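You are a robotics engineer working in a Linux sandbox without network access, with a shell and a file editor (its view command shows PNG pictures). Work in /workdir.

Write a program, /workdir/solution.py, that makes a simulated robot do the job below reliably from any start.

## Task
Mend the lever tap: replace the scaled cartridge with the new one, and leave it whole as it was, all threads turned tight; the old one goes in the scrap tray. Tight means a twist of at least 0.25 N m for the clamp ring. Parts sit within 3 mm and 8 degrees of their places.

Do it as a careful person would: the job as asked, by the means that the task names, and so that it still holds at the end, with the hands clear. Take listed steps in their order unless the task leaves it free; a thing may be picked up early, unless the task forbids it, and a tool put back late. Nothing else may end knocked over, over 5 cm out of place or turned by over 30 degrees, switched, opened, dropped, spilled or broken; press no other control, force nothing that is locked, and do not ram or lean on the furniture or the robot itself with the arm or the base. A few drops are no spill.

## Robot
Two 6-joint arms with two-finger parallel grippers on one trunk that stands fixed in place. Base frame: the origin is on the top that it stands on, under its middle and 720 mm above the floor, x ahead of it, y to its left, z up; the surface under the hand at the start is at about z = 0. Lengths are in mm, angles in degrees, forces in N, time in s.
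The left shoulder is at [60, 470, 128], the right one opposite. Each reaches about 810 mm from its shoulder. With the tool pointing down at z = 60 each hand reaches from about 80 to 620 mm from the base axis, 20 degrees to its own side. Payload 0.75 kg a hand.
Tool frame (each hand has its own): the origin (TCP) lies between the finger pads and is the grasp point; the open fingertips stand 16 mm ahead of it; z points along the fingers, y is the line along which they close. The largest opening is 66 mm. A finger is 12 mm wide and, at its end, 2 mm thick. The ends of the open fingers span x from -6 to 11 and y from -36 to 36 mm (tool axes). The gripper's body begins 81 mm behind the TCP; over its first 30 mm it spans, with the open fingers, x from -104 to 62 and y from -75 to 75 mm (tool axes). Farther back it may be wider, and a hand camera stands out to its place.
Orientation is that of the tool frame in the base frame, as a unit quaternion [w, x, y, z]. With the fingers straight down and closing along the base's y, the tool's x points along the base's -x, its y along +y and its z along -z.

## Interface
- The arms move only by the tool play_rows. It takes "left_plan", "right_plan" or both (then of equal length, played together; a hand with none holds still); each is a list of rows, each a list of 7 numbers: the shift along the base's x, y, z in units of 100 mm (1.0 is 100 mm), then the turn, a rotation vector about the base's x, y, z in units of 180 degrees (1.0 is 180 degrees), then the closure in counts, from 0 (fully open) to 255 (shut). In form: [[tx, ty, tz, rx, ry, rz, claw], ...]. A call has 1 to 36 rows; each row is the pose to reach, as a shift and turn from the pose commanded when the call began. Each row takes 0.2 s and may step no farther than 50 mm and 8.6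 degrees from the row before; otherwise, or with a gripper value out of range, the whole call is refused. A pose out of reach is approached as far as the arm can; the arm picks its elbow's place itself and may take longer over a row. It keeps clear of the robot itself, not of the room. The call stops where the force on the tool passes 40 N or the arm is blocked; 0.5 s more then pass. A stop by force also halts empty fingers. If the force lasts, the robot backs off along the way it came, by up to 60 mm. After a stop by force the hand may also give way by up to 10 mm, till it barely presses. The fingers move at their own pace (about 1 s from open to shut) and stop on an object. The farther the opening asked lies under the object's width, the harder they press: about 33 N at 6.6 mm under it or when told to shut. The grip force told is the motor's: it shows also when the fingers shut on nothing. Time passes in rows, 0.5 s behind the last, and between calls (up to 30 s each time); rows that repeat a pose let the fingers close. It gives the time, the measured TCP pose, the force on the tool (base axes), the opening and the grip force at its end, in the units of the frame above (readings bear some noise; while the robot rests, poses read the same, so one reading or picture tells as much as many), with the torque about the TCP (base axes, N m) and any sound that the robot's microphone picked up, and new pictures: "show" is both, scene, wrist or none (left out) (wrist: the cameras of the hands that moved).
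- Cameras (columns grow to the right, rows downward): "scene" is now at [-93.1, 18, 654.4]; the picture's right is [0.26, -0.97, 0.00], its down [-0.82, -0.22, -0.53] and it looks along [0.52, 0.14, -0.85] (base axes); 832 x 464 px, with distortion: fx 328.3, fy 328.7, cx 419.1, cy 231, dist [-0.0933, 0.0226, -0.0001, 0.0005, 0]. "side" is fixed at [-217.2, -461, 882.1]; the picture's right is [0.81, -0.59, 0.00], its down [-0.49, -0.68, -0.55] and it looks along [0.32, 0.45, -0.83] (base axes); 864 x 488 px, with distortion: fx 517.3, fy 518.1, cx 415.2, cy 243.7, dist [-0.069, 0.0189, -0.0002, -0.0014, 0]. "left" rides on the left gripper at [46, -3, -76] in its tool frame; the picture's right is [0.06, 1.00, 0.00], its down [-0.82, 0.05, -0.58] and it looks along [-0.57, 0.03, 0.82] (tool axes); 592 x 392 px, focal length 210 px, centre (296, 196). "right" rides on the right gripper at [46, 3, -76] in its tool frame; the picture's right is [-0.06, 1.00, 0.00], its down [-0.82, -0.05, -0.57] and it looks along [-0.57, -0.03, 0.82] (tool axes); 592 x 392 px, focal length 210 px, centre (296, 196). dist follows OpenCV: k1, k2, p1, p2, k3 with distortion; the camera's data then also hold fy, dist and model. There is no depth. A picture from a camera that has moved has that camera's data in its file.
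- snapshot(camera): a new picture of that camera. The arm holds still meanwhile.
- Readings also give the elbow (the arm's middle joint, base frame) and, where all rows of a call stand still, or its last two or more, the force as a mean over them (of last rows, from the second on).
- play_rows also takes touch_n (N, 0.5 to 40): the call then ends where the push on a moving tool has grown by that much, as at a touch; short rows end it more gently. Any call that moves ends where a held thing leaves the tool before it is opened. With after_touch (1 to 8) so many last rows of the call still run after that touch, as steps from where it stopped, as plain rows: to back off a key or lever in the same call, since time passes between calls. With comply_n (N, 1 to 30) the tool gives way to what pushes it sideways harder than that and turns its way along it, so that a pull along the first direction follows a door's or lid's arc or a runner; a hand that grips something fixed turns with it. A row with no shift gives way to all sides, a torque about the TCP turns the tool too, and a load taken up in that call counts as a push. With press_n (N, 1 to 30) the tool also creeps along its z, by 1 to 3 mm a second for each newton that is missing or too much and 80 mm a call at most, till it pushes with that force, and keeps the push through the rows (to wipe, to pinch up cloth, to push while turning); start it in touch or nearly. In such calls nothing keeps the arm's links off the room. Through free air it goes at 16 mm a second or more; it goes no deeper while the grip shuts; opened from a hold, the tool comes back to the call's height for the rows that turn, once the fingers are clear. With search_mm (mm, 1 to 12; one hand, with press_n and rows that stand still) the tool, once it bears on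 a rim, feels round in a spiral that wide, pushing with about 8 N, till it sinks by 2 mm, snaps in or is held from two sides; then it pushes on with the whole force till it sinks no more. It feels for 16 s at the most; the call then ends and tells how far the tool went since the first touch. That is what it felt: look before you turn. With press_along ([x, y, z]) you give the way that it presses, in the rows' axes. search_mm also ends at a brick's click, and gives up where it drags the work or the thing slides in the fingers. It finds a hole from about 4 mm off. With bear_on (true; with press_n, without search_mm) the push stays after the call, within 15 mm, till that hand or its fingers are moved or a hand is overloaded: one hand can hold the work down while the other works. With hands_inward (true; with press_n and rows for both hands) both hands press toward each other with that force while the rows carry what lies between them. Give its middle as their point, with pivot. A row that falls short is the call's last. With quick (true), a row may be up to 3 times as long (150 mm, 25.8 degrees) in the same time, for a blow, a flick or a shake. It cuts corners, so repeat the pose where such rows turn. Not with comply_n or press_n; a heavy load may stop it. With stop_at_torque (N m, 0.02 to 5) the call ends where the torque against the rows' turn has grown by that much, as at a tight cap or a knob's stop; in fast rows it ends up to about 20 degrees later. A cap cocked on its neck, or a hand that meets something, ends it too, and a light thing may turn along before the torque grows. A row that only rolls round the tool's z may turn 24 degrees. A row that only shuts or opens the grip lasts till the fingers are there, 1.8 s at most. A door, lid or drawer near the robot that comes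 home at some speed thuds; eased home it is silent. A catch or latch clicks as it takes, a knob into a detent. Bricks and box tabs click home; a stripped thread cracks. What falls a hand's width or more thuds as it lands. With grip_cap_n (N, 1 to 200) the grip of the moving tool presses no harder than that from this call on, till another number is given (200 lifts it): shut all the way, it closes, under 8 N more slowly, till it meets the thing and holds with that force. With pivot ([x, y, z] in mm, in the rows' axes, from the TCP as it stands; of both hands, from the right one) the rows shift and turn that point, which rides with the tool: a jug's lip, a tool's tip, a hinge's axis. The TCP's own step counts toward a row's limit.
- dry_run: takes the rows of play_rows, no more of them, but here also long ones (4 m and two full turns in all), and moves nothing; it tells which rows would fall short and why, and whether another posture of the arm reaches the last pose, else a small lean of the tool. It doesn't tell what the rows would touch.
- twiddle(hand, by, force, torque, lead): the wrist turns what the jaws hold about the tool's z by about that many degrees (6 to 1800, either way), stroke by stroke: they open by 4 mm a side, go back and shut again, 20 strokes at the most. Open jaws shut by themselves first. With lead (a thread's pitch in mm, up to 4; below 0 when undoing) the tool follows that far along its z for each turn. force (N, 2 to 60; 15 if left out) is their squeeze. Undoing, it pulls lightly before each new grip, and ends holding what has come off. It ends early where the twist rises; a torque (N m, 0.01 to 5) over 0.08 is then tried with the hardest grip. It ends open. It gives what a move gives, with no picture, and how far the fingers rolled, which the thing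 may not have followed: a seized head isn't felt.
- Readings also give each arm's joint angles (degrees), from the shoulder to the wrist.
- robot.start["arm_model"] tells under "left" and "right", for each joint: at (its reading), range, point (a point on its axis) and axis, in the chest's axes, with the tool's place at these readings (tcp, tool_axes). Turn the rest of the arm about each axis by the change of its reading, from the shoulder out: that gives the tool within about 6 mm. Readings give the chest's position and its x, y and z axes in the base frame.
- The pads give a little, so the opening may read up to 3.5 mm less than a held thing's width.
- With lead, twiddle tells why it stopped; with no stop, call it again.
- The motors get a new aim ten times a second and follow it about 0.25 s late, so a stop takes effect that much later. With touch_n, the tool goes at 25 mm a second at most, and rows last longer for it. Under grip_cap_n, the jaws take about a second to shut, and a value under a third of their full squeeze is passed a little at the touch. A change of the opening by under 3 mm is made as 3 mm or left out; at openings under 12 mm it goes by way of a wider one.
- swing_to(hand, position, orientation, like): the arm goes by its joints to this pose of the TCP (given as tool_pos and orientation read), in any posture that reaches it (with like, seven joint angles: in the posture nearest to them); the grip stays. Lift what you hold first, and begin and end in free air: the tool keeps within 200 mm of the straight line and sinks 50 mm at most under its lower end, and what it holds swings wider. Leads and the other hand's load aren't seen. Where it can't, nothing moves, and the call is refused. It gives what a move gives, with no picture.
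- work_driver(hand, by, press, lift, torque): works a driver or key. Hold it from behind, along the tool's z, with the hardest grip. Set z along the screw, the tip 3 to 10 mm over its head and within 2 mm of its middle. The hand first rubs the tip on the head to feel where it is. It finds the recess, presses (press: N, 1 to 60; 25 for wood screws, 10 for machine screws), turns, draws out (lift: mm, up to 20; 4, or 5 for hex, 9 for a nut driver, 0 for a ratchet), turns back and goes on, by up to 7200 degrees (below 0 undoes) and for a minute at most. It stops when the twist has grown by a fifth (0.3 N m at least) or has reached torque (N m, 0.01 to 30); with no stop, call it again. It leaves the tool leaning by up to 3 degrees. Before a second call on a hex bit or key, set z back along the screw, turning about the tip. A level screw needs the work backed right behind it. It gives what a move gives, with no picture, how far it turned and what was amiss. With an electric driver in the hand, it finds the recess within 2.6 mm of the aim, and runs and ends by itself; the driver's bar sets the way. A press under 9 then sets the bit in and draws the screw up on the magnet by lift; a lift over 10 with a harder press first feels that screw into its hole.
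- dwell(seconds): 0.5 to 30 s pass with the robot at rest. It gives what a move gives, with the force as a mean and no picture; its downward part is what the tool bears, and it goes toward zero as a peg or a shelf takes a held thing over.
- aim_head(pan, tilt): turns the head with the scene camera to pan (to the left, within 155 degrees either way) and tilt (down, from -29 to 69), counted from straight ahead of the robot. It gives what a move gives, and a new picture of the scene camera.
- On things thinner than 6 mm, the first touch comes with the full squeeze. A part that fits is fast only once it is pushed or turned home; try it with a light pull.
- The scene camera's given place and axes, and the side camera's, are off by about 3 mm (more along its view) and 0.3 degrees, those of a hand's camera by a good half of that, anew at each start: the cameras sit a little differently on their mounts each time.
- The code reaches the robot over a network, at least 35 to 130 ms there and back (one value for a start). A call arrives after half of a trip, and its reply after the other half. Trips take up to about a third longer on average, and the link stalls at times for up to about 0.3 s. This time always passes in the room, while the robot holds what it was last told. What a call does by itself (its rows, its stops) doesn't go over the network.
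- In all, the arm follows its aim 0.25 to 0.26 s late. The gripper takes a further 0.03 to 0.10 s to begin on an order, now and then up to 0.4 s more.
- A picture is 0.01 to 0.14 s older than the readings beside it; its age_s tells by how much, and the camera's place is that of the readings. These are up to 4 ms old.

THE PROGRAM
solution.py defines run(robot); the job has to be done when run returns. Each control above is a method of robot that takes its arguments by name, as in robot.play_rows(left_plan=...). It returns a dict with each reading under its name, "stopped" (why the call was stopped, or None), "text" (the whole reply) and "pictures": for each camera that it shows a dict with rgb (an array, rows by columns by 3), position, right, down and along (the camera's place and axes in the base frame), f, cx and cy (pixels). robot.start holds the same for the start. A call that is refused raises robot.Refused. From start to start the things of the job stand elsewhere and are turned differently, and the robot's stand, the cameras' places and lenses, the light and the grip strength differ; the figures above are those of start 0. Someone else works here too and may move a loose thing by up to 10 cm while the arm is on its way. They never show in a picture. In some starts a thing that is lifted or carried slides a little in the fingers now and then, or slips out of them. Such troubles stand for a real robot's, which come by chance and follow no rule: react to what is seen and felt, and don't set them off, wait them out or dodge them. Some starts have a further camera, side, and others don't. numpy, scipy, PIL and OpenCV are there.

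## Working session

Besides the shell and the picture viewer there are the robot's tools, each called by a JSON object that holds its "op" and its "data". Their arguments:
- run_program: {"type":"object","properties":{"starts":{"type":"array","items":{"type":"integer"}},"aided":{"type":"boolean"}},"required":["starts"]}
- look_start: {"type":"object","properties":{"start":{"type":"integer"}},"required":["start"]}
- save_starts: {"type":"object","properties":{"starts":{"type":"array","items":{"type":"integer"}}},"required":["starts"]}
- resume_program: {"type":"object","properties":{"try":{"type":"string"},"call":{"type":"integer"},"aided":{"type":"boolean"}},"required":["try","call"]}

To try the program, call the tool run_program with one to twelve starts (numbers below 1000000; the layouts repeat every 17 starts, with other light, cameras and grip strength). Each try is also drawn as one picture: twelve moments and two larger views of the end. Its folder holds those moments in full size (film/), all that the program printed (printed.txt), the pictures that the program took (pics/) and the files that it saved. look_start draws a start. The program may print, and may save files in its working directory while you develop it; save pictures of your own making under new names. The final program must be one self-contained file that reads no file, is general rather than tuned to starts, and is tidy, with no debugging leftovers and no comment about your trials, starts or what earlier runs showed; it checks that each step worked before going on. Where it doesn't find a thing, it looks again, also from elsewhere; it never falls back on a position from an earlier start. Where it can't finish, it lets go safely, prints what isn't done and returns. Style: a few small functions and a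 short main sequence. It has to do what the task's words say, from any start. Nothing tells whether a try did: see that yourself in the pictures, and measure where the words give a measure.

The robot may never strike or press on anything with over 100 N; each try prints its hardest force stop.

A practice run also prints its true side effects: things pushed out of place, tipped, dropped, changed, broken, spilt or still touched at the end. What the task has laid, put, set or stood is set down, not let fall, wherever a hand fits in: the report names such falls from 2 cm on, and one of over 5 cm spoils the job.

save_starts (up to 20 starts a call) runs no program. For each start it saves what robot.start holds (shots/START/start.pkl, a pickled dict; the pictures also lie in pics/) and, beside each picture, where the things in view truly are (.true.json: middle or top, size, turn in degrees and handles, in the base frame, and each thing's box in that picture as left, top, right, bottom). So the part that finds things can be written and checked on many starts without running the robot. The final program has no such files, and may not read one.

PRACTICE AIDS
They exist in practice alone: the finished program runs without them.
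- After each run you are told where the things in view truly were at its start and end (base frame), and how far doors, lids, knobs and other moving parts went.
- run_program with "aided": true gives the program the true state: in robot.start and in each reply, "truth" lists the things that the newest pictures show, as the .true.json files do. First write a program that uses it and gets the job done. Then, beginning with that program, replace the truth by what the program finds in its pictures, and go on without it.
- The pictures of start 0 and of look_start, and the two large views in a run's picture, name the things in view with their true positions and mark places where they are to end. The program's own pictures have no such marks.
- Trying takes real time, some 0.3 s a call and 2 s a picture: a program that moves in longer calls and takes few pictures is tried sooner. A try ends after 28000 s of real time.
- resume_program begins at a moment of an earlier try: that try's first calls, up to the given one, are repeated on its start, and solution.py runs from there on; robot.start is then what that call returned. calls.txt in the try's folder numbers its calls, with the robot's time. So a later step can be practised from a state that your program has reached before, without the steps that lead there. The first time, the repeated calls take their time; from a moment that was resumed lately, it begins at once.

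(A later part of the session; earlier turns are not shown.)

```bash
cd /workdir; sed -n 272,540p job.py
```

```text
            ranked += [(merit - effort, [tool.moved(spot) for tool in path], place.moved(spot))
                       for merit, spot in self.free_spots(arm, user, [path[0], path[-1], place @ later], place)]
        for merit, path, place in sorted(ranked, key=lambda entry: -entry[0]):
            again = place @ later
            way = route(arm, path[0]) + path[1:] + [raised(arm, again, 0), again] * (user is arm and not rough)
            if user.reaches(again) and arm.can_follow(way, FULL_OPENING):
                note('parking', part.name, path[-1].at, yaw_of(path[0].axes), lean_of(path[0].axes), len(path), merit, 'again', yaw_of(again.axes), lean_of(again.axes))  # DEV
                self.used_spots.append(place.at)
                return path, place
        raise Trouble(f"there is no room on the table for the {part.name}")


# ---------------------------------------------------------------- looking

def tap_yaw(arm):
    return arm.easy_yaw + yaw_of(arm.tap.axes)


def seated(arm, part):
    return arm.tap @ Pose(part.seat * UP)


def find_tray(job, view):
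    """Find the scrap tray in a picture of the head's camera; True if it is there."""
    score, tray = search([view], tray_edges, np.array([150.0, 200, 0]), 200, turned_within(90, 10))
    note('tray', score, tray.at, yaw_of(tray.axes))  # DEV
    job.tray = tray if score > SEEN else None
    return score > SEEN


def find_leaflet(job, view):
    score, leaflet = search([view], leaflet_edges, np.array([350.0, 0, 0]), 220, turned_within(30, 3))
    note('leaflet', score, leaflet.at, yaw_of(leaflet.axes))  # DEV
    job.leaflet = leaflet if score > SEEN else job.leaflet


def survey(job):
    """Find tap, tray, leaflet, new cartridge and bare table with the head's camera."""
    rest(job.left, job.right)
    for pan, tilt in ((0, 66), (-25, 60), (25, 60), (0, 45)):
        view = View(job.rig.call("aim_head", pan=pan, tilt=tilt)["pictures"]["scene"])
        score, tap = search([view], tap_edges, np.array([200.0, 0, 0]), 175, turned_within(30, 6))
        note('survey', score, tap.at, yaw_of(tap.axes))  # DEV
        if score > 0.45:
            find_tray(job, view)
            find_leaflet(job, view)
            job.left.tap = job.right.tap = tap.level(0)
            job.overview, job.bare, job.new.pose = view, bare_table(view), blue_patch(view)
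            return
    raise Trouble("the tap is not to be seen")


def calibrate(arm, top, lowest):
    """Learn how the arm truly stands, from pictures of the tap's plate and of the edges at its top."""
    views, inward = [], np.sign(arm.shoulder[1]) * np.array([0.0, 1.0, 0.0])
    before = arm.offsets, arm.mount, arm.tap
    arm.grip(FULL_OPENING)
    for stations in (((30, 1.0), (0, 1.0), (0, 0.5), (25, 0.1)), ((45, 0.3), (15, 0.75), (45, 0.9))):
        for up, turned in stations:
            station = Pose(arm.tap.at + (lowest + up) * UP, upright(tap_yaw(arm) - turned * arm.easy_yaw))
            station = next((station.moved(shift * inward) for shift in range(0, 100, 5)
                            if arm.reaches(station.moved((shift - 8) * inward))), station)
            if views:
                arm.settle(station, 4, pace=25)
            else:
                travel(arm, station, 4)
            views.append(arm.look())
        fit_mount(arm, views)
        if fit_joints(arm, views, top) > SEEN:
            return
        arm.offsets, arm.mount, arm.tap = before
        for view in views:
            view.tool, view.pose = arm.camera(view, arm.offsets)
    raise Trouble(f"the {arm.side} hand's pictures do not match the tap")


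def hover(arm, part):
    """The pose of the hand for looking down on a part in the tap."""
    above = max(part.seat + part.height, STEM_TOP) + 12 - part.tips
    return part.grasp(arm.tap.at + above * UP, tap_yaw(arm), arm.lean)


def inspect(arm, part):
    """The pose of a part on the tap, seated or perched, or None if it is not there."""
    views, yaws = [], range(0, 60, 10) if part.period == 60 else [0]
    for step in ([0, 0, 0], [0, 0, 12, 0, 0, -0.3 * arm.easy_yaw]) if part.on_tap else ():
        arm.grip(FULL_OPENING)
        travel(arm, hover(arm, part).moved(np.array(step)), 1.5)
        views.append(arm.look())
        score, pose = best_of(locate(views[-1:], part.fitted_edges, seated(arm, part).turned(yaw), part.spread(1.5, 2))
                              for yaw in yaws)
        if score < SEEN and views[1:]:
            heights = np.arange(part.seat, part.entry + 5, 6)
            guesses = [arm.tap @ Pose(z * UP).turned(yaw) for z in heights for yaw in yaws]
            score, pose = best_of(locate(views, part.fitted_edges, guess, part.spread(3, 3, 8)) for guess in guesses)
        note('inspect', part.name, score, pose.at - seated(arm, part).at, yaw_of(pose.axes), tilt_of(pose.axes))  # DEV
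        if score > SEEN and pose.at[2] > seated(arm, part).at[2] - 4.7:
            return pose
    part.on_tap = False
    return None


def refine(views, part, guess, shift):
    """A loose part's pose near a guess, as (likeness, pose). An upset part may lean on something."""
    level = Pose(guess @ part.spine[0])
    found = [locate(views, part.edges, guess, part.spread(shift), level)]
    if part.upset:
        score, pose = locate(views, part.edges, found[0][1], part.spread(shift, 3, 10), level)
        found.append((score - 0.05, pose))
    return best_of(found)


def right_way_up(view, handle):
    """Whether the handle's socket shows just if this pose has it facing up."""
    face = max(handle.at, handle @ (26 * UP), key=lambda at: at[2])
    spots = np.array([arc(r, 0) for r in (2, 3.5, 5, 10, 11.5, 13)]) @ handle.axes.T + face
    shades = view.colours(view.project(spots)).sum(-1)
    middle, around = np.abs(shades - np.median(shades[3:])).reshape(2, -1).mean(1)
    return abs(handle.axes[2, 2]) < 0.7 or (middle > 2.5 * around) == (handle.axes[2, 2] < 0)


def search_part(job, arm, views, part, around):
    """The best of the poses in which a part may lie near a place, as (likeness, pose)."""
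    found, radius = [], 36 if part.upset else 72
    for level in {job.ground(arm, around + offset) for offset in (ORIGIN, *arc(radius / 2, 0, count=8))}:
        for poses in part.stances():
            _, pose = search(views, part.edges, np.r_[around[:2], level], radius, poses)
            if pose and job.ground(arm, pose @ part.spine[0]) == level:
                score, pose = refine(views, part, pose, 2)
                if not (part.lever and part.upset) or right_way_up(views[0], pose):
                    found.append((score - 0.04 * (5 < tilt_of(poses[0].axes) % 90 < 85), pose))
    return best_of(found)


def sight(job, arm, views, part, around):
    """Look in pictures for a loose part, where it was last seen or near a place; True if it is there."""
    score, pose = refine(views, part, part.pose, 4) if part.pose and not part.upset else (0.0, None)
    if score < SEEN + 0.1:
        score, pose = best_of([(score, pose), search_part(job, arm, views, part, around)])
    note('sight', part.name, score, pose and pose.at, pose and yaw_of(pose.axes), pose and tilt_of(pose.axes))  # DEV
    others = job.loose_shapes(part) + [bar(arm.tap.at, arm.tap.at, 28, RIM)]
    seen = score > SEEN - 0.05 * part.upset and clearance(pose @ part.spine[:1], others) > 0
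    part.pose, part.upset = (pose, tilt_of(pose.axes) > 3) if seen else (None, part.upset)
    return seen


def viewpoints(at, axes, height):
    """Two poses of the tool at a height from which its camera has a place in clear view."""
    eye, rays = axes @ [46, 0, -76], np.array([[-0.22, 0.1, 1], [-0.38, -0.1, 1]]) @ axes.T
    return [Pose(at * [1, 1, 0] - eye + ray * (height + eye[2]) / ray[2], axes) for ray in rays]


def look_at(job, arm, part, at):
    """Bring the hand's camera over a place and look for a part there; for an upset one from two sides."""
    hold = part.pose and not part.upset and job.best_hold(arm, part)
    choices = [[(part.pose @ hold.tool).level(124)]] if hold else []
    choices += [viewpoints(at, upright(arm.easy_yaw + turned, lean), height)[:1 + part.upset]
                for lean, height, turned in product((0, -15, -30), (130, 180), (0, -45, 45, -90, 90))]
    for stations in choices:
        room = clearance(np.vstack([pose @ hand_points(FULL_OPENING) for pose in stations]), job.obstacles(arm, part))
        if room > 15 and all(arm.reaches(pose) and arm.can_follow(route(arm, pose), FULL_OPENING) for pose in stations):
            views = []
            for station in stations:
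                travel(arm, station, 3)
                views.append(arm.look())
            return sight(job, arm, views, part, at)
    return False


def likely_places(job, arm, part):
    """Where to look for a loose part: where it was, where the table has changed, where the tap hides it."""
    if part.pose:
        yield part.pose @ part.spine[0]
    part.upset = True
    for hidden in (arm.tap @ [[55, 0, 0], [15, -105, 0], [15, -165, 0], [-70, 0, 0]], []):
        rest(job.left, job.right)
        view = job.rig.look("scene")
        find_leaflet(job, view)
        known = [other.pose @ other.hull for other in job.parts if other.pose]
        known += [seated(arm, other) @ other.hull for other in job.parts]
        known += [np.vstack([arc(80, z) + side.shoulder for z in (-128, 100)]) for side in (job.left, job.right)]
        known += [job.leaflet @ LEAFLET_CORNERS] if job.leaflet else []
        note('newcomers', *newcomers(job.overview, view, known)[:6])  # DEV
        yield from [*newcomers(job.overview, view, known)[:4], *hidden]


def find(job, arm, part):
    """Find a loose part and make sure of it by a second look from close by; gives the hold for taking it."""
    arm.grip(FULL_OPENING)
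    part.on_tap = False
    for at in likely_places(job, arm, part):
        hold = look_at(job, arm, part, at) and job.best_hold(arm, part)
        if hold:
            travel(arm, (part.pose @ hold.tool).level((part.pose @ part.hull)[:, 2].max() + 28), 1.5)
            score, pose = refine([arm.look()], part, part.pose, 2)
            note('close', part.name, score, part.pose.to(pose))  # DEV
            if score > SEEN - 0.15 * part.upset and apart(pose.at, part.pose.at) < 8:
                part.pose = part.pose.moved(pose @ part.spine[0] - part.pose @ part.spine[0]) if part.upset else pose
                return hold
        elif part is job.old and part.pose and job.in_tray(arm, part):
            return None
        part.pose, part.upset = None, True
    part.on_tap = True
    raise Lost(f"the {part.name} is not to be found within reach")


def see_held(arm):
    """Measure how the part lies in the fingers; gives how far it has tipped there."""
    view, part = arm.look(), arm.part
    pads, guess = view.tool @ Pose([4, 0, 11]), view.tool @ arm.held
    spread = np.array([2, 0.15, 2.5, 0.3, 2.5, 3 if part.lever else 0.2])
    score, pose = locate([view], part.edges, guess, spread, pads)
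    if score < SEEN + 0.1:
        slides = [pads @ Pose([0, 0, down], turn([0, tip, 0])) @ pads.inverse()
                  for down in (0, 5) for tip in range(-60, 61, 12)]
        other, slid = best_of(locate([view], part.edges, slide @ guess, 1.5 * spread, pads) for slide in slides)
        score, pose = (other, slid) if other > score + 0.06 else (score, pose)
    note('held', part.name, score, (view.tool.inverse() @ pose).at, arm.held.to(view.tool.inverse() @ pose))  # DEV
    if score < 0.4:
        raise Trouble(f"the {part.name} does not lie in the fingers as it should")
    arm.hold = replace(arm.hold, tool=pose.inverse() @ view.tool)
    return tilt_of(DOWN @ arm.held.axes)


# ---------------------------------------------------------------- handling

def grasp(arm, part, place, hold):
    """Come straight down on a part and take hold of it."""
    goal, loose = place @ hold.tool, hold.rough or tilt_of(place.axes) > 3
    arm.grip(hold.width + 20)
    arm.settle(goal.level(max(arm.pose().at[2] - 1, goal.at[2])), 1.5)
    arm.settle(goal, 1.6 if loose else 0.8)
    opening = arm.grip(0)
    note('grasp', part.name, opening, goal.to(arm.pose()))  # DEV
    if not (3 < opening < hold.width + 12 if hold.rough else -3 < opening - hold.width < (8 if loose else 3)):
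        part.on_tap &= opening > hold.width - 6
        raise Trouble(f"the fingers missed the {part.name}")
    arm.part, arm.hold, part.pose = part, hold, None


def take(job, arm, part, hold):
    """Lift a part off the table, and a little away from whatever is nearest."""
    job.failed_grasps.append(part.pose @ hold.tool)
    grasp(arm, part, part.pose, hold)
    job.failed_grasps.pop()
    start, obstacles = arm.pose().moved(8 * UP), job.obstacles(arm, part)
    points = np.vstack([hand_points(hold.width), arm.held @ arc(20, 0, count=8)])
    step = max([ORIGIN, *arc(12, 0, count=8)], key=lambda step: min(clearance(start.moved(step) @ points, obstacles), 12))
    arm.move(start, start.moved(step), pace=6)


def fetch(job, arm, part):
    """Find a loose part and give the hold for it. If it is out of reach, the other hand brings it near."""
    with suppress(Lost):
        return find(job, arm, part)
    helper = job.left if arm is job.right else job.right
    rest(arm)
    if not helper.offsets.any():
        calibrate(helper, [], 195)
    hold = find(job, helper, part)
    if hold:
        take(job, helper, part, hold)
        set_down(job, helper, *job.parking(helper, arm))
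    rest(helper)
    return find(job, arm, part)


def stand_up(job, arm, part):
    """Move a loose part till it stands where the hand can take it as it is fitted; gives that hold."""
```

```bash
cd /workdir; cat core.py
```

```text
from contextlib import suppress
from dataclasses import dataclass, replace
from itertools import product
from typing import Callable

import cv2
import numpy as np
from scipy.ndimage import gaussian_filter1d
from scipy.spatial.transform import Rotation

ORIGIN = np.zeros(3)
UP = np.array([0.0, 0.0, 1.0])
DOWN = np.diag([-1.0, 1.0, -1.0])


class Trouble(Exception):
    """A step of the job did not work."""


class Lost(Trouble):
    """A part is not to be found where the hand can take it."""


# ---------------------------------------------------------------- geometry

def turn(rotvec):
    return Rotation.from_rotvec(rotvec, degrees=True).as_matrix()


def rotvec(matrix):
    return Rotation.from_matrix(matrix).as_rotvec(degrees=True)


def upright(yaw, lean=0.0):
    """The tool's axes with the fingers down, turned by yaw and leant about their closing line."""
    return turn(yaw * UP) @ DOWN @ turn([0, lean, 0])


def yaw_of(axes):
    return np.degrees(np.arctan2(-axes[0, 1], axes[1, 1]))


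def lean_of(axes):
    return np.degrees(np.arctan2(axes[2, 0], -axes[2, 2]))


def tilt_of(axes):
    return np.degrees(np.arccos(np.clip(axes[2, 2], -1, 1)))


def wrap(angle, period=360.0):
    return (angle + period / 2) % period - period / 2


def heading(angle):
    angle = np.radians(angle)
    return np.stack([np.cos(angle), np.sin(angle), 0 * angle], -1)


def apart(a, b):
    """The level distance between two places."""
    return np.hypot(*np.moveaxis(np.subtract(a, b)[..., :2], -1, 0))


def grid(xs, ys, z=0.0):
    return np.stack(np.meshgrid(xs, ys, [z], indexing="ij"), -1)[:, :, 0].astype(float)


class Pose:
    """A place and its axes (columns)."""

    def __init__(self, at, axes=np.eye(3)):
        self.at, self.axes = np.array(at, float), np.array(axes, float)

    def __matmul__(self, other):
        if isinstance(other, Pose):
            return Pose(self @ other.at, self.axes @ other.axes)
        return np.asarray(other, float) @ self.axes.T + self.at

    def inverse(self):
        return Pose(-self.axes.T @ self.at, self.axes.T)

    def moved(self, step):
        """Shifted by step[:3] and turned about its own place by step[3:]."""
        return Pose(self.at + step[:3], turn(step[3:]) @ self.axes if len(step) > 3 else self.axes)

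    def turned(self, yaw):
        return self.moved(np.r_[0, 0, 0, yaw * UP])

    def level(self, z):
        return Pose([*self.at[:2], z], self.axes)

    def to(self, other):
        return np.r_[other.at - self.at, rotvec(other.axes @ self.axes.T)]


class Chain:
    """Kinematics of one arm's six moving joints."""
    MOVING = [0, 1, 3, 4, 5, 6]

    def __init__(self, model, chest):
        self.home, self.limits, axes, points = (
            np.array(model[key], float)[self.MOVING] for key in ("at", "range", "axis", "point"))
        self.axes = axes / np.linalg.norm(axes, axis=1, keepdims=True)
        self.points = points + chest
        self.tool = Pose(np.add(model["tcp"], chest), turn(rotvec(np.transpose(model["tool_axes"]))))

    def forward(self, joints):
        """The tool's pose and its Jacobian (mm and degrees per degree)."""
        link, axes, points = Pose([0, 0, 0]), [], []
        for axis, point, bend in zip(self.axes, self.points, turn(self.axes * (joints - self.home)[:, None])):
            axes.append(link.axes @ axis)
            points.append(link @ point)
            link = link @ Pose(point - bend @ point, bend)
        tool = link @ self.tool
        return tool, np.c_[np.radians(np.cross(axes, tool.at - points)), axes].T

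    def solve(self, goal, joints):
        """The joint angles for a pose, from a guess nearby; None if there are none."""
        for _ in range(40):
            tool, jacobian = self.forward(joints)
            miss = tool.to(goal)
            if np.abs(miss).max() < 0.01:
                return joints
            step = np.linalg.lstsq(jacobian, miss, rcond=1e-4)[0]
            joints = joints + step / max(1.0, np.abs(step).max() / 25)
        return None


# ---------------------------------------------------------------- pictures

class View:
    """A picture with its lens and the pose of its camera."""

    def __init__(self, picture):
        self.rgb = np.asarray(picture["rgb"], np.float32)
        axes = np.transpose([picture["right"], picture["down"], picture["along"]])
        self.pose = Pose(picture["position"], turn(rotvec(axes)))
        self.focal = np.array([picture["f"], picture.get("fy", picture["f"])])
        self.centre = np.array([picture["cx"], picture["cy"]]) - 0.5
        self.dist = np.array(picture.get("dist", np.zeros(5)), float)
        smooth = cv2.GaussianBlur(self.rgb, (0, 0), 0.7)
        self.slopes = [np.gradient(smooth, axis=axis) for axis in (1, 0)]

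    def project(self, points, pose=None):
        local = (pose or self.pose).inverse() @ points
        x, y = (local[..., k] / np.maximum(local[..., 2], 1.0) for k in (0, 1))
        if self.dist.any():
            (k1, k2, p1, p2, k3), r2 = self.dist, x * x + y * y
            radial = 1 + r2 * (k1 + r2 * (k2 + r2 * k3))
            x, y = (x * radial + 2 * p1 * x * y + p2 * (r2 + 2 * x * x),
                    y * radial + 2 * p2 * x * y + p1 * (r2 + 2 * y * y))
        return np.stack([x * self.focal[0] + self.centre[0], y * self.focal[1] + self.centre[1]], -1)

    def colours(self, pixels):
        """The colours at a 2-D array of pixel places; black outside the picture."""
        return cv2.remap(self.rgb, pixels.astype(np.float32), None, cv2.INTER_CUBIC)

    def inside(self, pixels, margin=2):
        return ((pixels > margin) & (pixels < np.array(self.rgb.shape[1::-1]) - 1 - margin)).all(-1)


# A cue says how the colour changes across an edge, going outward: weights of
# red, green and blue, scaled so that 1 is a faint edge. ANY takes every change.
ONTO_TABLE = np.array([-1.0, 1.0, 0.0]) / 4
OFF_DARK = np.array([1.0, 1.0, 1.0]) / 20
OFF_RED = np.array([-1.0, 1.0, 0.0]) / 12
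ANY = None
STEP = 0.25


def normals_of(pixels):
    along = np.gradient(pixels, axis=0)
    return along[:, ::-1] * [-1, 1] / (np.linalg.norm(along, axis=1, keepdims=True) + 1e-9)


def strength_of(slope, cue):
    return np.sqrt(slope ** 2 @ np.ones(3)) / 12 if cue is None else np.maximum(slope @ cue, 0)


def likeness(view, outline, place, shifts=np.zeros((1, 3))):
    """How well the picture's edges run along an outline, up to 1, for each shift of its place."""
    scores = []
    for edge, cue in outline:
        nx, ny = normals_of(view.project(place @ edge)).T[..., None]
        spots = view.project(place @ edge + shifts[:, None]).astype(np.float32)
        gx, gy = (cv2.remap(slope, spots, None, cv2.INTER_LINEAR) for slope in view.slopes)
        across, along = strength_of(gx * nx + gy * ny, cue) ** 2, strength_of(gx * ny - gy * nx, cue) ** 2
        scores.append((across - along) / (across + along + 0.3))
    return np.hstack(scores).mean(1)


def scan(view, edges, guesses, span, step):
    """For each guess, the best level shift within span mm, as (likeness, pose); the best first."""
    offsets, found = grid(*[np.arange(-span, span + 0.1, step)] * 2).reshape(-1, 3), []
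    for guess in guesses:
        if view.inside(view.project(guess.at), -20):
            scores = likeness(view, edges(guess.inverse() @ view.pose.at), guess, offsets)
            found.append((scores.max(), guess.moved(offsets[scores.argmax()])))
    return sorted(found, key=lambda entry: -entry[0])


def measure(model, x, spread, reach):
    """Edge strengths across a model's outlines, and how each parameter shifts those."""
    strokes, across, strength = model(x), np.arange(-reach, reach + STEP / 2, STEP), []
    normals = [normals_of(pixels) for _, pixels, _ in strokes]
    for (view, pixels, cue), normal in zip(strokes, normals):
        colours = view.colours(pixels[:, None] + across[:, None] * normal[:, None])
        slope = gaussian_filter1d(colours, 0.6 / STEP, axis=1, order=1) / STEP
        strength.append(strength_of(slope, cue) * view.inside(pixels)[:, None])
    flat = lambda found: np.vstack([pixels for _, pixels, _ in found])
    shifts = [((flat(model(x + 0.01 * step)) - flat(strokes)) * np.vstack(normals)).sum(1) * 100
              for step in np.diag(spread)]
    return np.vstack(strength), np.transpose(shifts)


def best_guess(strength, shifts, reach):
    """The parameters (in spreads) that lay the outlines on most edges, by a narrowing search."""
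    random = np.random.default_rng(0)
    rows = np.arange(len(strength))
    soft = strength ** 2 / (1 + strength ** 2)
    guesses, width = np.zeros((1, shifts.shape[1])), 1.0
    sway = np.sqrt((shifts ** 2).sum(1).mean())
    for _ in range(7):
        blurred = gaussian_filter1d(soft, max(0.5, 0.2 * width * sway) / STEP, axis=1, mode="constant")
        guesses = np.repeat(guesses, 1500 // len(guesses), axis=0)
        guesses = guesses + width * random.normal(size=guesses.shape)
        places = np.clip((guesses @ shifts.T + reach) / STEP + 0.5, 0, soft.shape[1] - 1).astype(int)
        score = blurred[rows, places].mean(1) * np.exp(-0.01 * (guesses ** 2).sum(1))
        guesses, width = guesses[np.argsort(-score)[:15]], width * 0.55
    return guesses[0]


def fit(model, spread, reach=0.0):
    """The parameters that lay a model's outlines on the edges in its pictures.

    model(x) lists strokes (view, pixels, cue), each running anticlockwise round its thing;
    x is near zero, within about spread. With a reach (pixels) a wide search comes first.
    """
    spread = np.array(spread, float)
    x = np.zeros(len(spread))
    if reach:
        x = best_guess(*measure(model, x, spread, reach), reach)
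    for window in (2.0, 1.0):
        strength, shifts = measure(model, x * spread, spread, 5.0)
        across, rows, step = np.arange(-5.0, 5.1, STEP), np.arange(len(strength)), np.zeros(len(x))
        peaks = np.zeros_like(strength)
        peaks[:, 1:-1] = (strength[:, 1:-1] >= strength[:, :-2]) & (strength[:, 1:-1] > strength[:, 2:])
        peaks *= strength ** 2 / (1 + strength ** 2)
        for _ in range(8):
            near = peaks * np.exp(-0.5 * ((across - (shifts @ step)[:, None]) / window) ** 2)
            pick = np.clip(near.argmax(1), 1, len(across) - 2)
            low, top, high = (strength[rows, pick + k] for k in (-1, 0, 1))
            found = across[pick] + STEP * np.clip(0.5 * (high - low) / (2 * top - low - high + 1e-9), -1, 1)
            miss = found - shifts @ step
            weight = near[rows, pick] / (1 + (miss / (0.5 * window)) ** 2) / 0.6 ** 2
            step = np.linalg.solve(shifts.T * weight @ shifts + np.eye(len(x)), shifts.T * weight @ found - x)
        x = x + step
    return x * spread


def best_of(found):
    return max(found, key=lambda entry: entry[0], default=(0.0, None))


def locate(views, edges, guess, spread, frame=None):
    """The pose near guess whose edges lie on those in the pictures, as (likeness, pose).

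    spread bounds the shifts along and the turns about the axes of frame (or of guess).
    """
    outlines = [(view, edges(guess.inverse() @ view.pose.at)) for view in views]
    frame = frame or guess
    local = frame.inverse() @ guess

    def placed(x):
        return frame @ Pose(x[:3], turn(x[3:])) @ local

    def strokes(x):
        pose = placed(x)
        return [(view, view.project(pose @ edge), cue) for view, outline in outlines for edge, cue in outline]

    poses = [placed(fit(strokes, spread, reach)) for reach in (0.0, 22.0)]
    return best_of((np.mean([likeness(*outline, pose) for outline in outlines]), pose) for pose in poses)
```

```bash
cd /workdir; cat parts.py arm.py; cat devhooks.py build.py
```

```text
from core import *

# ---------------------------------------------------------------- shapes (mm)

RIM = 103.0
STEM_TOP = 141.0
PLATE_TOP = 19.5
TRAY_FLOOR = 4.0


def line(a, b, count):
    return np.linspace(a, b, count)


def arc(radius, height, start=0.0, end=360.0, count=40):
    """Points on a level circle, anticlockwise seen from above."""
    return radius * heading(start + (np.arange(count) + 0.5) * (end - start) / count) + height * UP


def facing(eye, radius, height, half, count=24):
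    """The part of a level circle that is nearest to the eye, or with half below 0 farthest."""
    middle = np.degrees(np.arctan2(eye[1], eye[0])) + (180 if half < 0 else 0)
    return arc(radius, height, middle - abs(half), middle + abs(half), count)


def box_edges(eye, x, y, top, cue):
    """The outline of a box on the table: the foot of each side that faces the eye, else its top."""
    corners, edges = np.array([[x, -y, top], [x, y, top], [-x, y, top], [-x, -y, top]], float), []
    for a, b in zip(corners, np.roll(corners, -1, axis=0)):
        faces_eye = np.cross(b - a, UP) @ (eye - a) > 0
        edges.append((line(0.94 * a + 0.06 * b, 0.06 * a + 0.94 * b, 24) * [1, 1, not faces_eye], cue))
    return edges


def plate_edges(eye):
    return box_edges(eye, 60, 80, PLATE_TOP, ONTO_TABLE)


def tap_edges(eye):
    spout = [line([12, -170, 84], [12, -85, 66], 16), line([-12, -85, 66], [-12, -170, 84], 16)]
    return plate_edges(eye) + [(edge, ANY) for edge in spout]


def tray_edges(eye):
    return box_edges(eye, 50, 65, 27, OFF_RED)


def leaflet_edges(eye):
    corners = np.array([[65, 210, 132], [0, 210, 0], [0, -210, 0], [65, -210, 132]], float)
    return [(line(0.97 * a + 0.03 * b, 0.03 * a + 0.97 * b, 20), ONTO_TABLE) for a, b in zip(corners, corners[1:])]


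def rim_edges(eye):
    return [(arc(24.25, RIM), ANY), (arc(19.9, RIM), ANY)]


def neck_edges(eye):
    return [(facing(eye, 12, 51.2, 150, 30), ANY), (facing(eye, 12, 28.3, 60, 10), ANY),
            (facing(eye, 4.3, 73.8, -70, 10), ANY)]


def cartridge_edges(eye):
    return neck_edges(eye) + [(facing(eye, 17.5, 28.3, 80), ANY), (facing(eye, 17.5, 0, 70), ANY)]


def hexagon_edges(eye):
    corners = arc(20.78, 19.3, -30, 390, 7)
    return [(arc(12.3, 19.3), ANY)] + [(line(0.9 * a + 0.1 * b, 0.1 * a + 0.9 * b, 8), ANY)
                                       for a, b in zip(corners, corners[1:])]


def ring_edges(eye):
    return hexagon_edges(eye) + [(facing(eye, 19.7, 0, 60, 16), ANY)]


def dome_edges(eye):
    return [(arc(20.8, 19), ANY), (arc(12.5, 19, count=30), ANY), (facing(eye, 24.25, 13.4, 70, 16), ANY),
            (facing(eye, 24.25, 0, 60, 16), ANY)]


def handle_edges(eye):
    return [(arc(19.4, 24.5, -60, 240), ANY), (facing(eye, 21, 0, 70, 16), ANY),
            (line([7.6, -80, 28.2], [7.6, -25, 24], 16), ANY), (line([-7.6, -25, 24], [-7.6, -80, 28.2], 16), ANY)]


def lever_edges(eye):
    """The long edges of the handle's lever that show."""
    return [(line([x, -94, tip], [x, -26, root], 18), ANY)
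            for x in (7.6, -7.6) for tip, root in ((31, 23.8), (27.8, 17.3))
            if (eye[2] > 24) == (root > 20) or np.sign(x) * eye[0] > 0.6 * np.linalg.norm(eye)]


def turned_edges(eye, profile):
    """The rims and sides of a turned body, as far as the eye sees them. Its profile lists (radius, height)."""
    section = cv2.fillPoly(np.zeros((360, 120), np.uint8), [np.int32(4 * np.array(profile) + [0, 8])], 1)
    section, seen = cv2.erode(section, np.ones((5, 5))), []
    strokes = [arc(r, z, count=int(12 + 1.2 * r)) for r, z in profile if r]
    for (r, z), (next_r, next_z) in zip(profile, profile[1:]):
        if r == next_r and r < apart(eye, ORIGIN):
            sides = np.arctan2(eye[1], eye[0]) + np.array([1, -1]) * np.arccos(r / apart(eye, ORIGIN))
            strokes += [line(at + z * UP, at + next_z * UP, int(abs(z - next_z) / 2.5) + 2)[1:-1]
                        for at in r * heading(np.degrees(sides))]
    for stroke in strokes:
        ways = (eye - stroke) / np.linalg.norm(eye - stroke, axis=1, keepdims=True)
        rays = stroke[:, None] + np.arange(1, 60, 0.7)[:, None] * ways[:, None]
        hidden = section[np.int32(4 * rays[..., 2] + 8).clip(0, 359), np.int32(4 * apart(rays, ORIGIN)).clip(0, 119)]
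        runs = [run[k > 0:] for k, run in enumerate(np.split(stroke, np.flatnonzero(hidden.any(1))))]
        seen += [(run, ANY) for run in runs if len(run) > 2]
    return seen


PADS = np.array([4.0, 0.0, 10.0])   # the middle of the fingertips' pads, in tool axes


@dataclass
class Hold:
    """A way to hold a part."""
    tool: Pose                  # the tool's pose in the part's frame
    width: float                # the opening
    rough: bool = False         # whether it serves only to carry the part as it lies


@dataclass(eq=False)
class Part:
    """A part of the tap. Its frame lies at its foot, with the tap's axes when it is fitted."""
    name: str
    profile: list               # its section, as (radius, height)
    top_edges: Callable         # its edges as seen from above
    fitted_edges: Callable      # those of them that show when it is in the tap
    seat: float                 # the height of its foot in the tap
    entry: float                # the height of its foot where it first meets what guides it
    tips: float                 # the height of the fingertips over its foot when it is held
    width: float                # the opening when it is held
    waists: tuple = (9.5, 5.5)  # the heights at which a leaning hand holds it, from above and from below
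    ahead: float = PADS[0]      # where its axis lies between the pads, along the tool's x
    period: int = 0             # the turn after which it looks the same; 0 if it is round
    lever: float = 0.0          # how far its lever stands out, along -y
    press_width: float = 0.0    # the opening at which the fingertips bear on its top
    pose: Pose = None           # where it was last seen on the table
    on_tap: bool = True         # whether it may be on the tap
    upset: bool = False         # whether it may lie otherwise than upright

    def __post_init__(self):
        self.radius, self.top = np.max(self.profile, axis=0)
        self.hull = np.vstack([arc(r, z, count=24) for r, z in self.profile])
        self.spine = np.array([[0, 0, 10], [0, -self.lever, self.top - 10]])
        if self.lever:
            self.hull = np.vstack([self.hull, *(grid([-7.6, 7.6], [-self.lever], z)[:, 0] for z in (27.8, 31))])
        self.height = self.hull[:, 2].max()

    def edges(self, eye):
        if eye[2] > self.top + 0.4 * apart(eye, ORIGIN):
            return self.top_edges(eye)
        if self.lever and eye[2] < -apart(eye, ORIGIN):
            return [(arc(self.radius, 0), ANY)] + lever_edges(eye)
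        return turned_edges(eye, self.profile) + (lever_edges(eye) if self.lever else [])

    def stances(self):
        """For each way in which it may rest or lean, its poses round the origin in steps of yaw."""
        for roll in [0] if not self.upset else range(-150, 181, 30) if self.lever else range(0, 181, 45):
            axes, period = turn([0, roll, 0]), 360 if roll % 180 else self.period
            if self.lever and abs(roll) > 45:
                hub, tip = map(min, np.split(self.hull @ axes[2], [-4]))
                axes = turn([np.degrees((tip - hub) / self.lever), 0, 0]) @ axes
            at = np.r_[axes[:2, 2] * self.top / 2, (self.hull @ axes[2]).min()]
            yield [Pose(ORIGIN).turned(yaw) @ Pose(-at, axes) for yaw in range(0, period or 1, 3 if self.lever else 10)]

    def grasp(self, at, yaw, lean=0.0):
        """The tool's pose for holding the part where it stands upright."""
        axes = upright(yaw, lean)
        if abs(lean) > 15:
            return Pose(at + self.waists[int(abs(lean) > 110)] * UP - axes @ PADS, axes)
        return Pose(at + (self.tips + 6) * UP - axes @ [self.ahead, 0, PADS[2]], axes)

    def holds(self):
        """The ways to hold it. The hand leans away from a lever, passes beside it, or takes it."""
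        for spin, lean in product(range(0, 360, 10), [0, *range(20, 181, 10), *range(-180, -19, 10)]):
            across = np.sin(np.radians(spin))
            if self.lever:
                fits = abs(across) > 0.7 and lean * across > -21 or spin % 180 == 0 and lean in (-110, -120)
            else:
                fits = lean or spin % (self.period or 10) == 0
            if fits:
                yield Hold(self.grasp(ORIGIN, spin, lean), self.width, not -145 < lean < 135 + 10 * (self.lever > 0))
        for out, roll, spin, lean in product((42, 60) if self.lever else (), range(4), (90, -90), range(-40, 41, 20)):
            axes = turn([0, 90 * roll, 0]) @ upright(spin, lean)
            yield Hold(Pose([0, -out, 18.2 + 0.095 * out] - axes @ [4, 0, 12], axes), 5 if roll % 2 else 15, True)

    def spread(self, shift, rise=1.5, tilt=0.01):
        return [shift, shift, rise, tilt, tilt, 4 if self.period or self.upset else 0.01]


def tap_parts():
    hub = [(0, 26.5), (20.8, 23), (20.8, 0), (6.4, 0), (0, 6)]
    dome = [(12.5, 19), (20.8, 19), (24.25, 13.4), (24.25, 0), (22.4, 0), (22.4, 11)]
    ring = [(12.3, 19.3), (19.5, 19.3), (19.5, 0), (12.3, 0)]
    cartridge = [(0, 74), (4.3, 74), (4.3, 51.2), (12, 51.2), (12, 28.3), (17.5, 28.3), (17.5, 0), (0, 0)]
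    old = Part("old cartridge", cartridge, cartridge_edges, neck_edges, 67, RIM, 39, 22.5, waists=(44, 44))
    return (Part("handle", hub, handle_edges, handle_edges, 123, STEM_TOP, 2.0, 40.5, period=360, lever=94,
                 press_width=13),
            Part("dome cover", dome, dome_edges, dome_edges, RIM, 115.5, 2.5, 47.5, press_width=29),
            Part("clamp ring", ring, ring_edges, hexagon_edges, 96, 118.5, 9.8, 35.4, period=60, ahead=0.0),
            old, replace(old, name="new cartridge", on_tap=False))
from parts import *

# ---------------------------------------------------------------- the robot

FULL_OPENING = 66.0
# Degrees that each joint lags: by friction, by the arm's weight, and by the hand's lopsided weight.
DEAD_BAND = np.array([0.12, 0.5, 0.25, 0.07, 0.07, 0.2])
SAG = np.array([0.0, -0.8, -0.5, 0.0, 0.0, 0.0])
DROOP = np.array([0.0, 0.04, 0.05, 0.3, 0.3, 0.0])
# How far the joints keep from their ends, and from a straight elbow or wrist.
MARGINS = np.array([[3, 3, 14, 75, 120, 4], [-3, -3, -3, -75, -4, -4]])


def claw_for(opening):
    return 255 * (1 - min(opening / FULL_OPENING, 1))


class Rig:
    """The robot, its newest reply and the sounds that it has heard."""

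    def __init__(self, robot):
        self.robot, self.reply, self.sounds = robot, robot.start, ""

    def call(self, control, **arguments):
        try:
            self.reply = getattr(self.robot, control)(**arguments)
        except self.robot.Refused as refusal:
            raise Trouble(f"the robot refused: {refusal}") from None
        self.sounds += "".join(text for text in self.reply["text"].splitlines() if text.startswith("heard"))
        return self.reply

    def look(self, camera):
        return View(self.robot.snapshot(camera=camera)["pictures"][camera])


class Arm:
    """One arm. Its poses are true ones, as far as its calibration knows them."""

    def __init__(self, rig, side, lean):
        self.rig, self.side = rig, side
        self.chain = Chain(rig.reply["arm_model"][side], np.array(rig.reply["chest position"]))
        self.shoulder = self.chain.points[0]
        self.easy_yaw = -90.0 * np.sign(self.shoulder[1])
        self.lean = lean                # how it leans at the tap, to reach that far
        self.home = Pose([240, 0.85 * self.shoulder[1], 280], upright(self.easy_yaw))
        self.home_joints = self.chain.solve(self.home, self.read_joints())
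        self.offsets = np.zeros(6)      # the true joint angles less the read ones
        self.mount = np.zeros(3)        # the true place of the camera less the stated one, in tool axes
        self.slack = np.zeros(6)        # where each joint stands in its dead band, -1 to 1
        self.claw = 0.0
        self.tap = None                 # the tap's pose as this arm sees it
        self.part = self.hold = None    # what it holds, and how

    @property
    def held(self):
        """The pose of the held part in the tool's frame."""
        return self.hold.tool.inverse()

    def read(self, name):
        return np.array(self.rig.reply[f"{self.side}_{name}"], float)

    def read_joints(self):
        """The joint angles, made finer by the reading of the tool's pose."""
        angles = self.read("joint angles")[Chain.MOVING]
        axes = Rotation.from_quat(np.roll(self.read("orientation"), -1)).as_matrix()
        solved = self.chain.solve(Pose(self.read("tool_pos"), axes), angles)
        return angles if solved is None else solved

    def pose(self):
        return self.chain.forward(self.read_joints() + self.offsets)[0]

    def yaw(self, axes):
        return self.easy_yaw + wrap(yaw_of(axes) - self.easy_yaw)

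    def reaches(self, pose):
        joints = self.chain.solve(pose, self.home_joints)
        low, high = self.chain.limits.T + self.offsets + MARGINS
        return joints is not None and np.all((joints > low) & (joints < high))

    def look(self):
        """A picture from the hand; its tool and pose are the true ones of hand and camera."""
        view = self.rig.look(self.side)
        view.joints, view.stated, view.opening = self.read_joints(), view.pose, float(self.read("opening"))
        view.tool, view.pose = self.camera(view, self.offsets)
        keep(self, view)  # DEV
        return view

    def camera(self, view, offsets):
        tool = self.chain.forward(view.joints + offsets)[0]
        camera = tool @ self.chain.forward(view.joints)[0].inverse() @ view.stated
        return tool, camera.moved(tool.axes @ self.mount)

    def plan(self, steps, claw):
        steps = np.array(steps, float)
        return {f"{self.side}_plan": np.c_[steps[:, :3] / 100, steps[:, 3:] / 180, np.full(len(steps), claw)].tolist()}

    def play(self, steps, **options):
        """Play rows of shifts (mm) and turns (degrees); True if they ran to their end."""
        reply = self.rig.call("play_rows", **self.plan(steps, self.claw), **options)
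        trace(self, steps, options)  # DEV
        if self.part and self.read("opening") < (2 if self.hold.rough else self.hold.width - 8):
            raise Trouble(f"the {self.release().name} slipped out of the fingers")
        return not reply["stopped"]

    def release(self):
        """Take note that the held part leaves the fingers here; gives the part."""
        part, self.part = self.part, None
        part.on_tap, part.upset = apart(self.pose() @ self.held.at, self.tap.at) < 45, True
        return part

    def command(self, joints, slack):
        """The pose that has to be commanded for the joints to truly stand so."""
        tool, jacobian = self.chain.forward(joints)
        droop = np.cross(tool.axes[:, 0], UP) @ jacobian[3:] * DROOP
        return self.chain.forward(joints - self.offsets + slack * DEAD_BAND + SAG + droop)[0]

    def steps(self, path):
        """The steps to command for a path of poses, and the joints' slack after them."""
        joints, slack, steps = self.read_joints() + self.offsets, self.slack, []
        start = self.command(joints, slack)
        for pose in path:
            ahead = self.chain.solve(pose, joints)
            if ahead is None:
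                raise Trouble(f"the {self.side} hand cannot reach {pose.at.round()}")
            slack, joints = np.clip(slack + (ahead - joints) / 0.08, -1, 1), ahead
            steps.append(start.to(self.command(joints, slack)))
        return steps, slack

    def can_follow(self, path, opening):
        """Whether the arm gets through a path without meeting the robot or its limits."""
        here = self.pose().at
        if not all(self.reaches(pose) for pose in path if apart(pose.at, here) > 1):
            return False
        return "fall short" not in self.rig.robot.dry_run(**self.plan(self.steps(path)[0], claw_for(opening)))["text"]

    def follow(self, path, **options):
        """Pass through poses, one a row. A push that the hand now exerts stays."""
        steps, self.slack = self.steps(path)
        return self.play(steps + steps[-1:], **options)

    def move(self, *goals, pace=25.0, swing=6.5, **options):
        """Go straight from pose to pose, by at most pace mm and swing degrees a row."""
        path, start = [], self.pose()
        for goal in goals:
            step = start.to(goal)
            count = int(max(np.linalg.norm(step[:3]) / pace, np.linalg.norm(step[3:]) / swing)) + 1
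            path += [start.moved(step * k / count) for k in range(1, count + 1)]
            start = goal
        return all(self.follow(path[first:first + 35], **options) for first in range(0, len(path), 35))

    def rise(self, height, pace=2.0):
        return self.move(self.pose().moved(height * UP), pace=pace)

    def settle(self, goal, within, pace=8.0):
        """Go to a pose in free air and correct till the hand rests within so many mm of it."""
        for attempt in range(10):
            miss = self.pose().to(goal)
            error = max(np.hypot(*miss[:2]), abs(miss[2]) / 1.5, np.linalg.norm(miss[3:]) / 1.5)
            if error < within * (1 + 0.15 * attempt) + 0.5 * max(attempt - 5, 0):
                return
            if not self.move(goal, pace=pace) or (attempt and "out of reach" in self.rig.reply["text"]):
                break
        raise Trouble(f"the {self.side} hand did not get to {goal.at.round()}")

    def grip(self, opening):
        if self.part:
            self.release()
        before, self.claw = self.claw, claw_for(opening)
        if self.claw != before:
            self.play(np.zeros((1, 6)), grip_cap_n=200)
        return float(self.read("opening"))


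# ---------------------------------------------------------------- calibration

# The corners of a fingertip as the hand's camera sees them, in tool axes (y: which side).
FINGER = np.array([[18.2, 1, -13.3], [9.0, 1, 16.0], [-1.1, 1, 16.1], [-4.7, 1, -7.0]])
JOINT_SPREAD = np.array([0.8, 0.8, 1.2, 2.2, 2.2, 1.5])


def finger_edges(opening):
    edges = []
    for side in (1, -1):
        corners = FINGER * [1, side * opening / 2, 1]
        for a, b, share in zip(corners, corners[1:], ((0.5, 0.93), (0.15, 0.85), (0.08, 0.6))):
            edges.append(line(a + share[0] * (b - a), a + share[1] * (b - a), 10)[::side])
    return edges


def fit_mount(arm, views):
    """Find the camera's true place on the hand from the fingers in its pictures."""
    def fingers(x):
        return [(view, view.project(view.tool @ edge, view.pose.moved(view.tool.axes @ x)), OFF_DARK)
                for view in views for edge in finger_edges(view.opening)]

    arm.mount = arm.mount + fit(fingers, [1.5, 1.5, 2], 9)


def fit_joints(arm, views, top):
    """Find the joints' offsets and the tap's pose from its plate and top; gives the likeness."""
    def placed(x):
        return arm.tap.moved(np.r_[x[6:8], 0, 0, 0, x[8]])

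    def strokes(x):
        cameras = [arm.camera(view, arm.offsets + x[:6])[1] for view in views]
        return [(view, view.project(placed(x) @ edge, camera), cue)
                for view, camera, outline in zip(views, cameras, outlines) for edge, cue in outline]

    spread, x = np.r_[JOINT_SPREAD, 2.5, 2.5, 0.7], np.zeros(9)
    for edges, scale, reach in (([], 1, 35), ([], 0.5, 18), (top, 0.3, 12), (top, 1, 0)):
        outlines = [plate_edges(placed(x).inverse() @ view.pose.at) + edges for view in views]
        x = x + fit(lambda y: strokes(x + y), scale * spread, reach)
    arm.offsets, arm.tap = arm.offsets + x[:6], placed(x)
    for view in views:
        view.tool, view.pose = arm.camera(view, arm.offsets)
    note('cal', arm.side, arm.mount, arm.offsets, arm.tap.at, [[round(float(likeness(v, o, arm.tap)[0]), 2) for o in (oo[:4], oo[4:]) if o] for v, oo in zip(views, outlines)])  # DEV
    return np.mean([likeness(view, outline, arm.tap) for view, outline in zip(views, outlines)])
import pickle as _pickle, builtins as _b, os as _os, copy as _copy
import numpy as _np
_np.set_printoptions(precision=1,suppress=True,linewidth=200)
_S=dict(n=0,pic=0,rig=None)
def _f(a):
    if isinstance(a,(float,_np.floating)): return '%.2f'%a
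    if isinstance(a,_np.ndarray): return '%.1f'%a if a.ndim==0 else '['+' '.join('%.1f'%q for q in a.ravel())+']'
    return str(a)
def note(*a):
    with open('log.txt','a') as f: print('#%d'%_S['n'],*map(_f,a),file=f)
def _extra(o):
    K=('time_s','left_','right_','left joints','right joints','chest','head pan','stops so')
    return ' | '.join(l.replace('the force on the tool changed by as much as was asked','touch').split('; the commanded')[0] for l in o['text'].split('\n') if not l.startswith(K) and l.strip())[:260]
def trace(arm,steps,options):
    with open('moves.pkl','ab') as f: _pickle.dump(dict(n=_S['n'],side=arm.side,steps=_np.array(steps),options=options,claw=arm.claw,q=arm.read_joints(),w=_np.r_[arm.read('ft_force'),arm.read('torque')],extra=_extra(arm.rig.reply),slack=arm.slack,offsets=arm.offsets,part=arm.part and arm.part.name),f)
    e=_extra(arm.rig.reply);p=arm.pose()
    with open('trace.txt','a') as f: print(_S['n'],arm.side[0],_f(p.at),_f(_np.degrees(p.axes[:2,2])),_f(arm.yaw(p.axes)),'F',_f(arm.read('ft_force')),'Tz %.2f'%arm.read('torque')[2],'o',arm.read('opening'),arm.read('grasp_force'),e,file=f)
    if e and 'touch' not in e and 'torque grew' not in e: note('  >>',_f(p.at),e)
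def keep(arm,view):
    v=_copy.copy(view);v.rgb=view.rgb.astype('uint8');v.slopes=None
    d=dict(rgb=v.rgb,pose=(v.pose.at,v.pose.axes),tool=(v.tool.at,v.tool.axes),stated=(v.stated.at,v.stated.axes),joints=v.joints,opening=v.opening,focal=v.focal,centre=v.centre,offsets=arm.offsets,mount=arm.mount,truth=_S.get('truth'),side=arm.side,tap=arm.tap and (arm.tap.at,arm.tap.axes),held=arm.part and (arm.part.name,arm.held.at,arm.held.axes))
    _pickle.dump(d,open('v%03d.pkl'%_S['n'],'wb'))
def mark(job,name):
    if not isinstance(job.rig.robot,_Count): job.rig.robot=_Count(job.rig.robot)
    note('==',name)
class _Count:
    def __init__(s,r): s.r=r;s.Refused=r.Refused;s.start=r.start
    def __getattr__(s,name):
        f=getattr(s.r,name)
        def g(**kw):
            o=f(**kw);_S['n']+=1;_S['truth']=o.get('truth');return o
        return g
import sys,re
final='final' in sys.argv
s=''.join(re.sub(r'^from \w+ import \*\n','\n',open(f'/workdir/{f}.py').read()) for f in ('core','parts','arm','job'))
if final: s=''.join(l for l in s.splitlines(True) if '# DEV' not in l)
else: s=open('/workdir/devhooks.py').read()+s+''.join('\n'+open(f).read() for f in sys.argv[1:])
open('/workdir/solution.py','w').write(s)
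```

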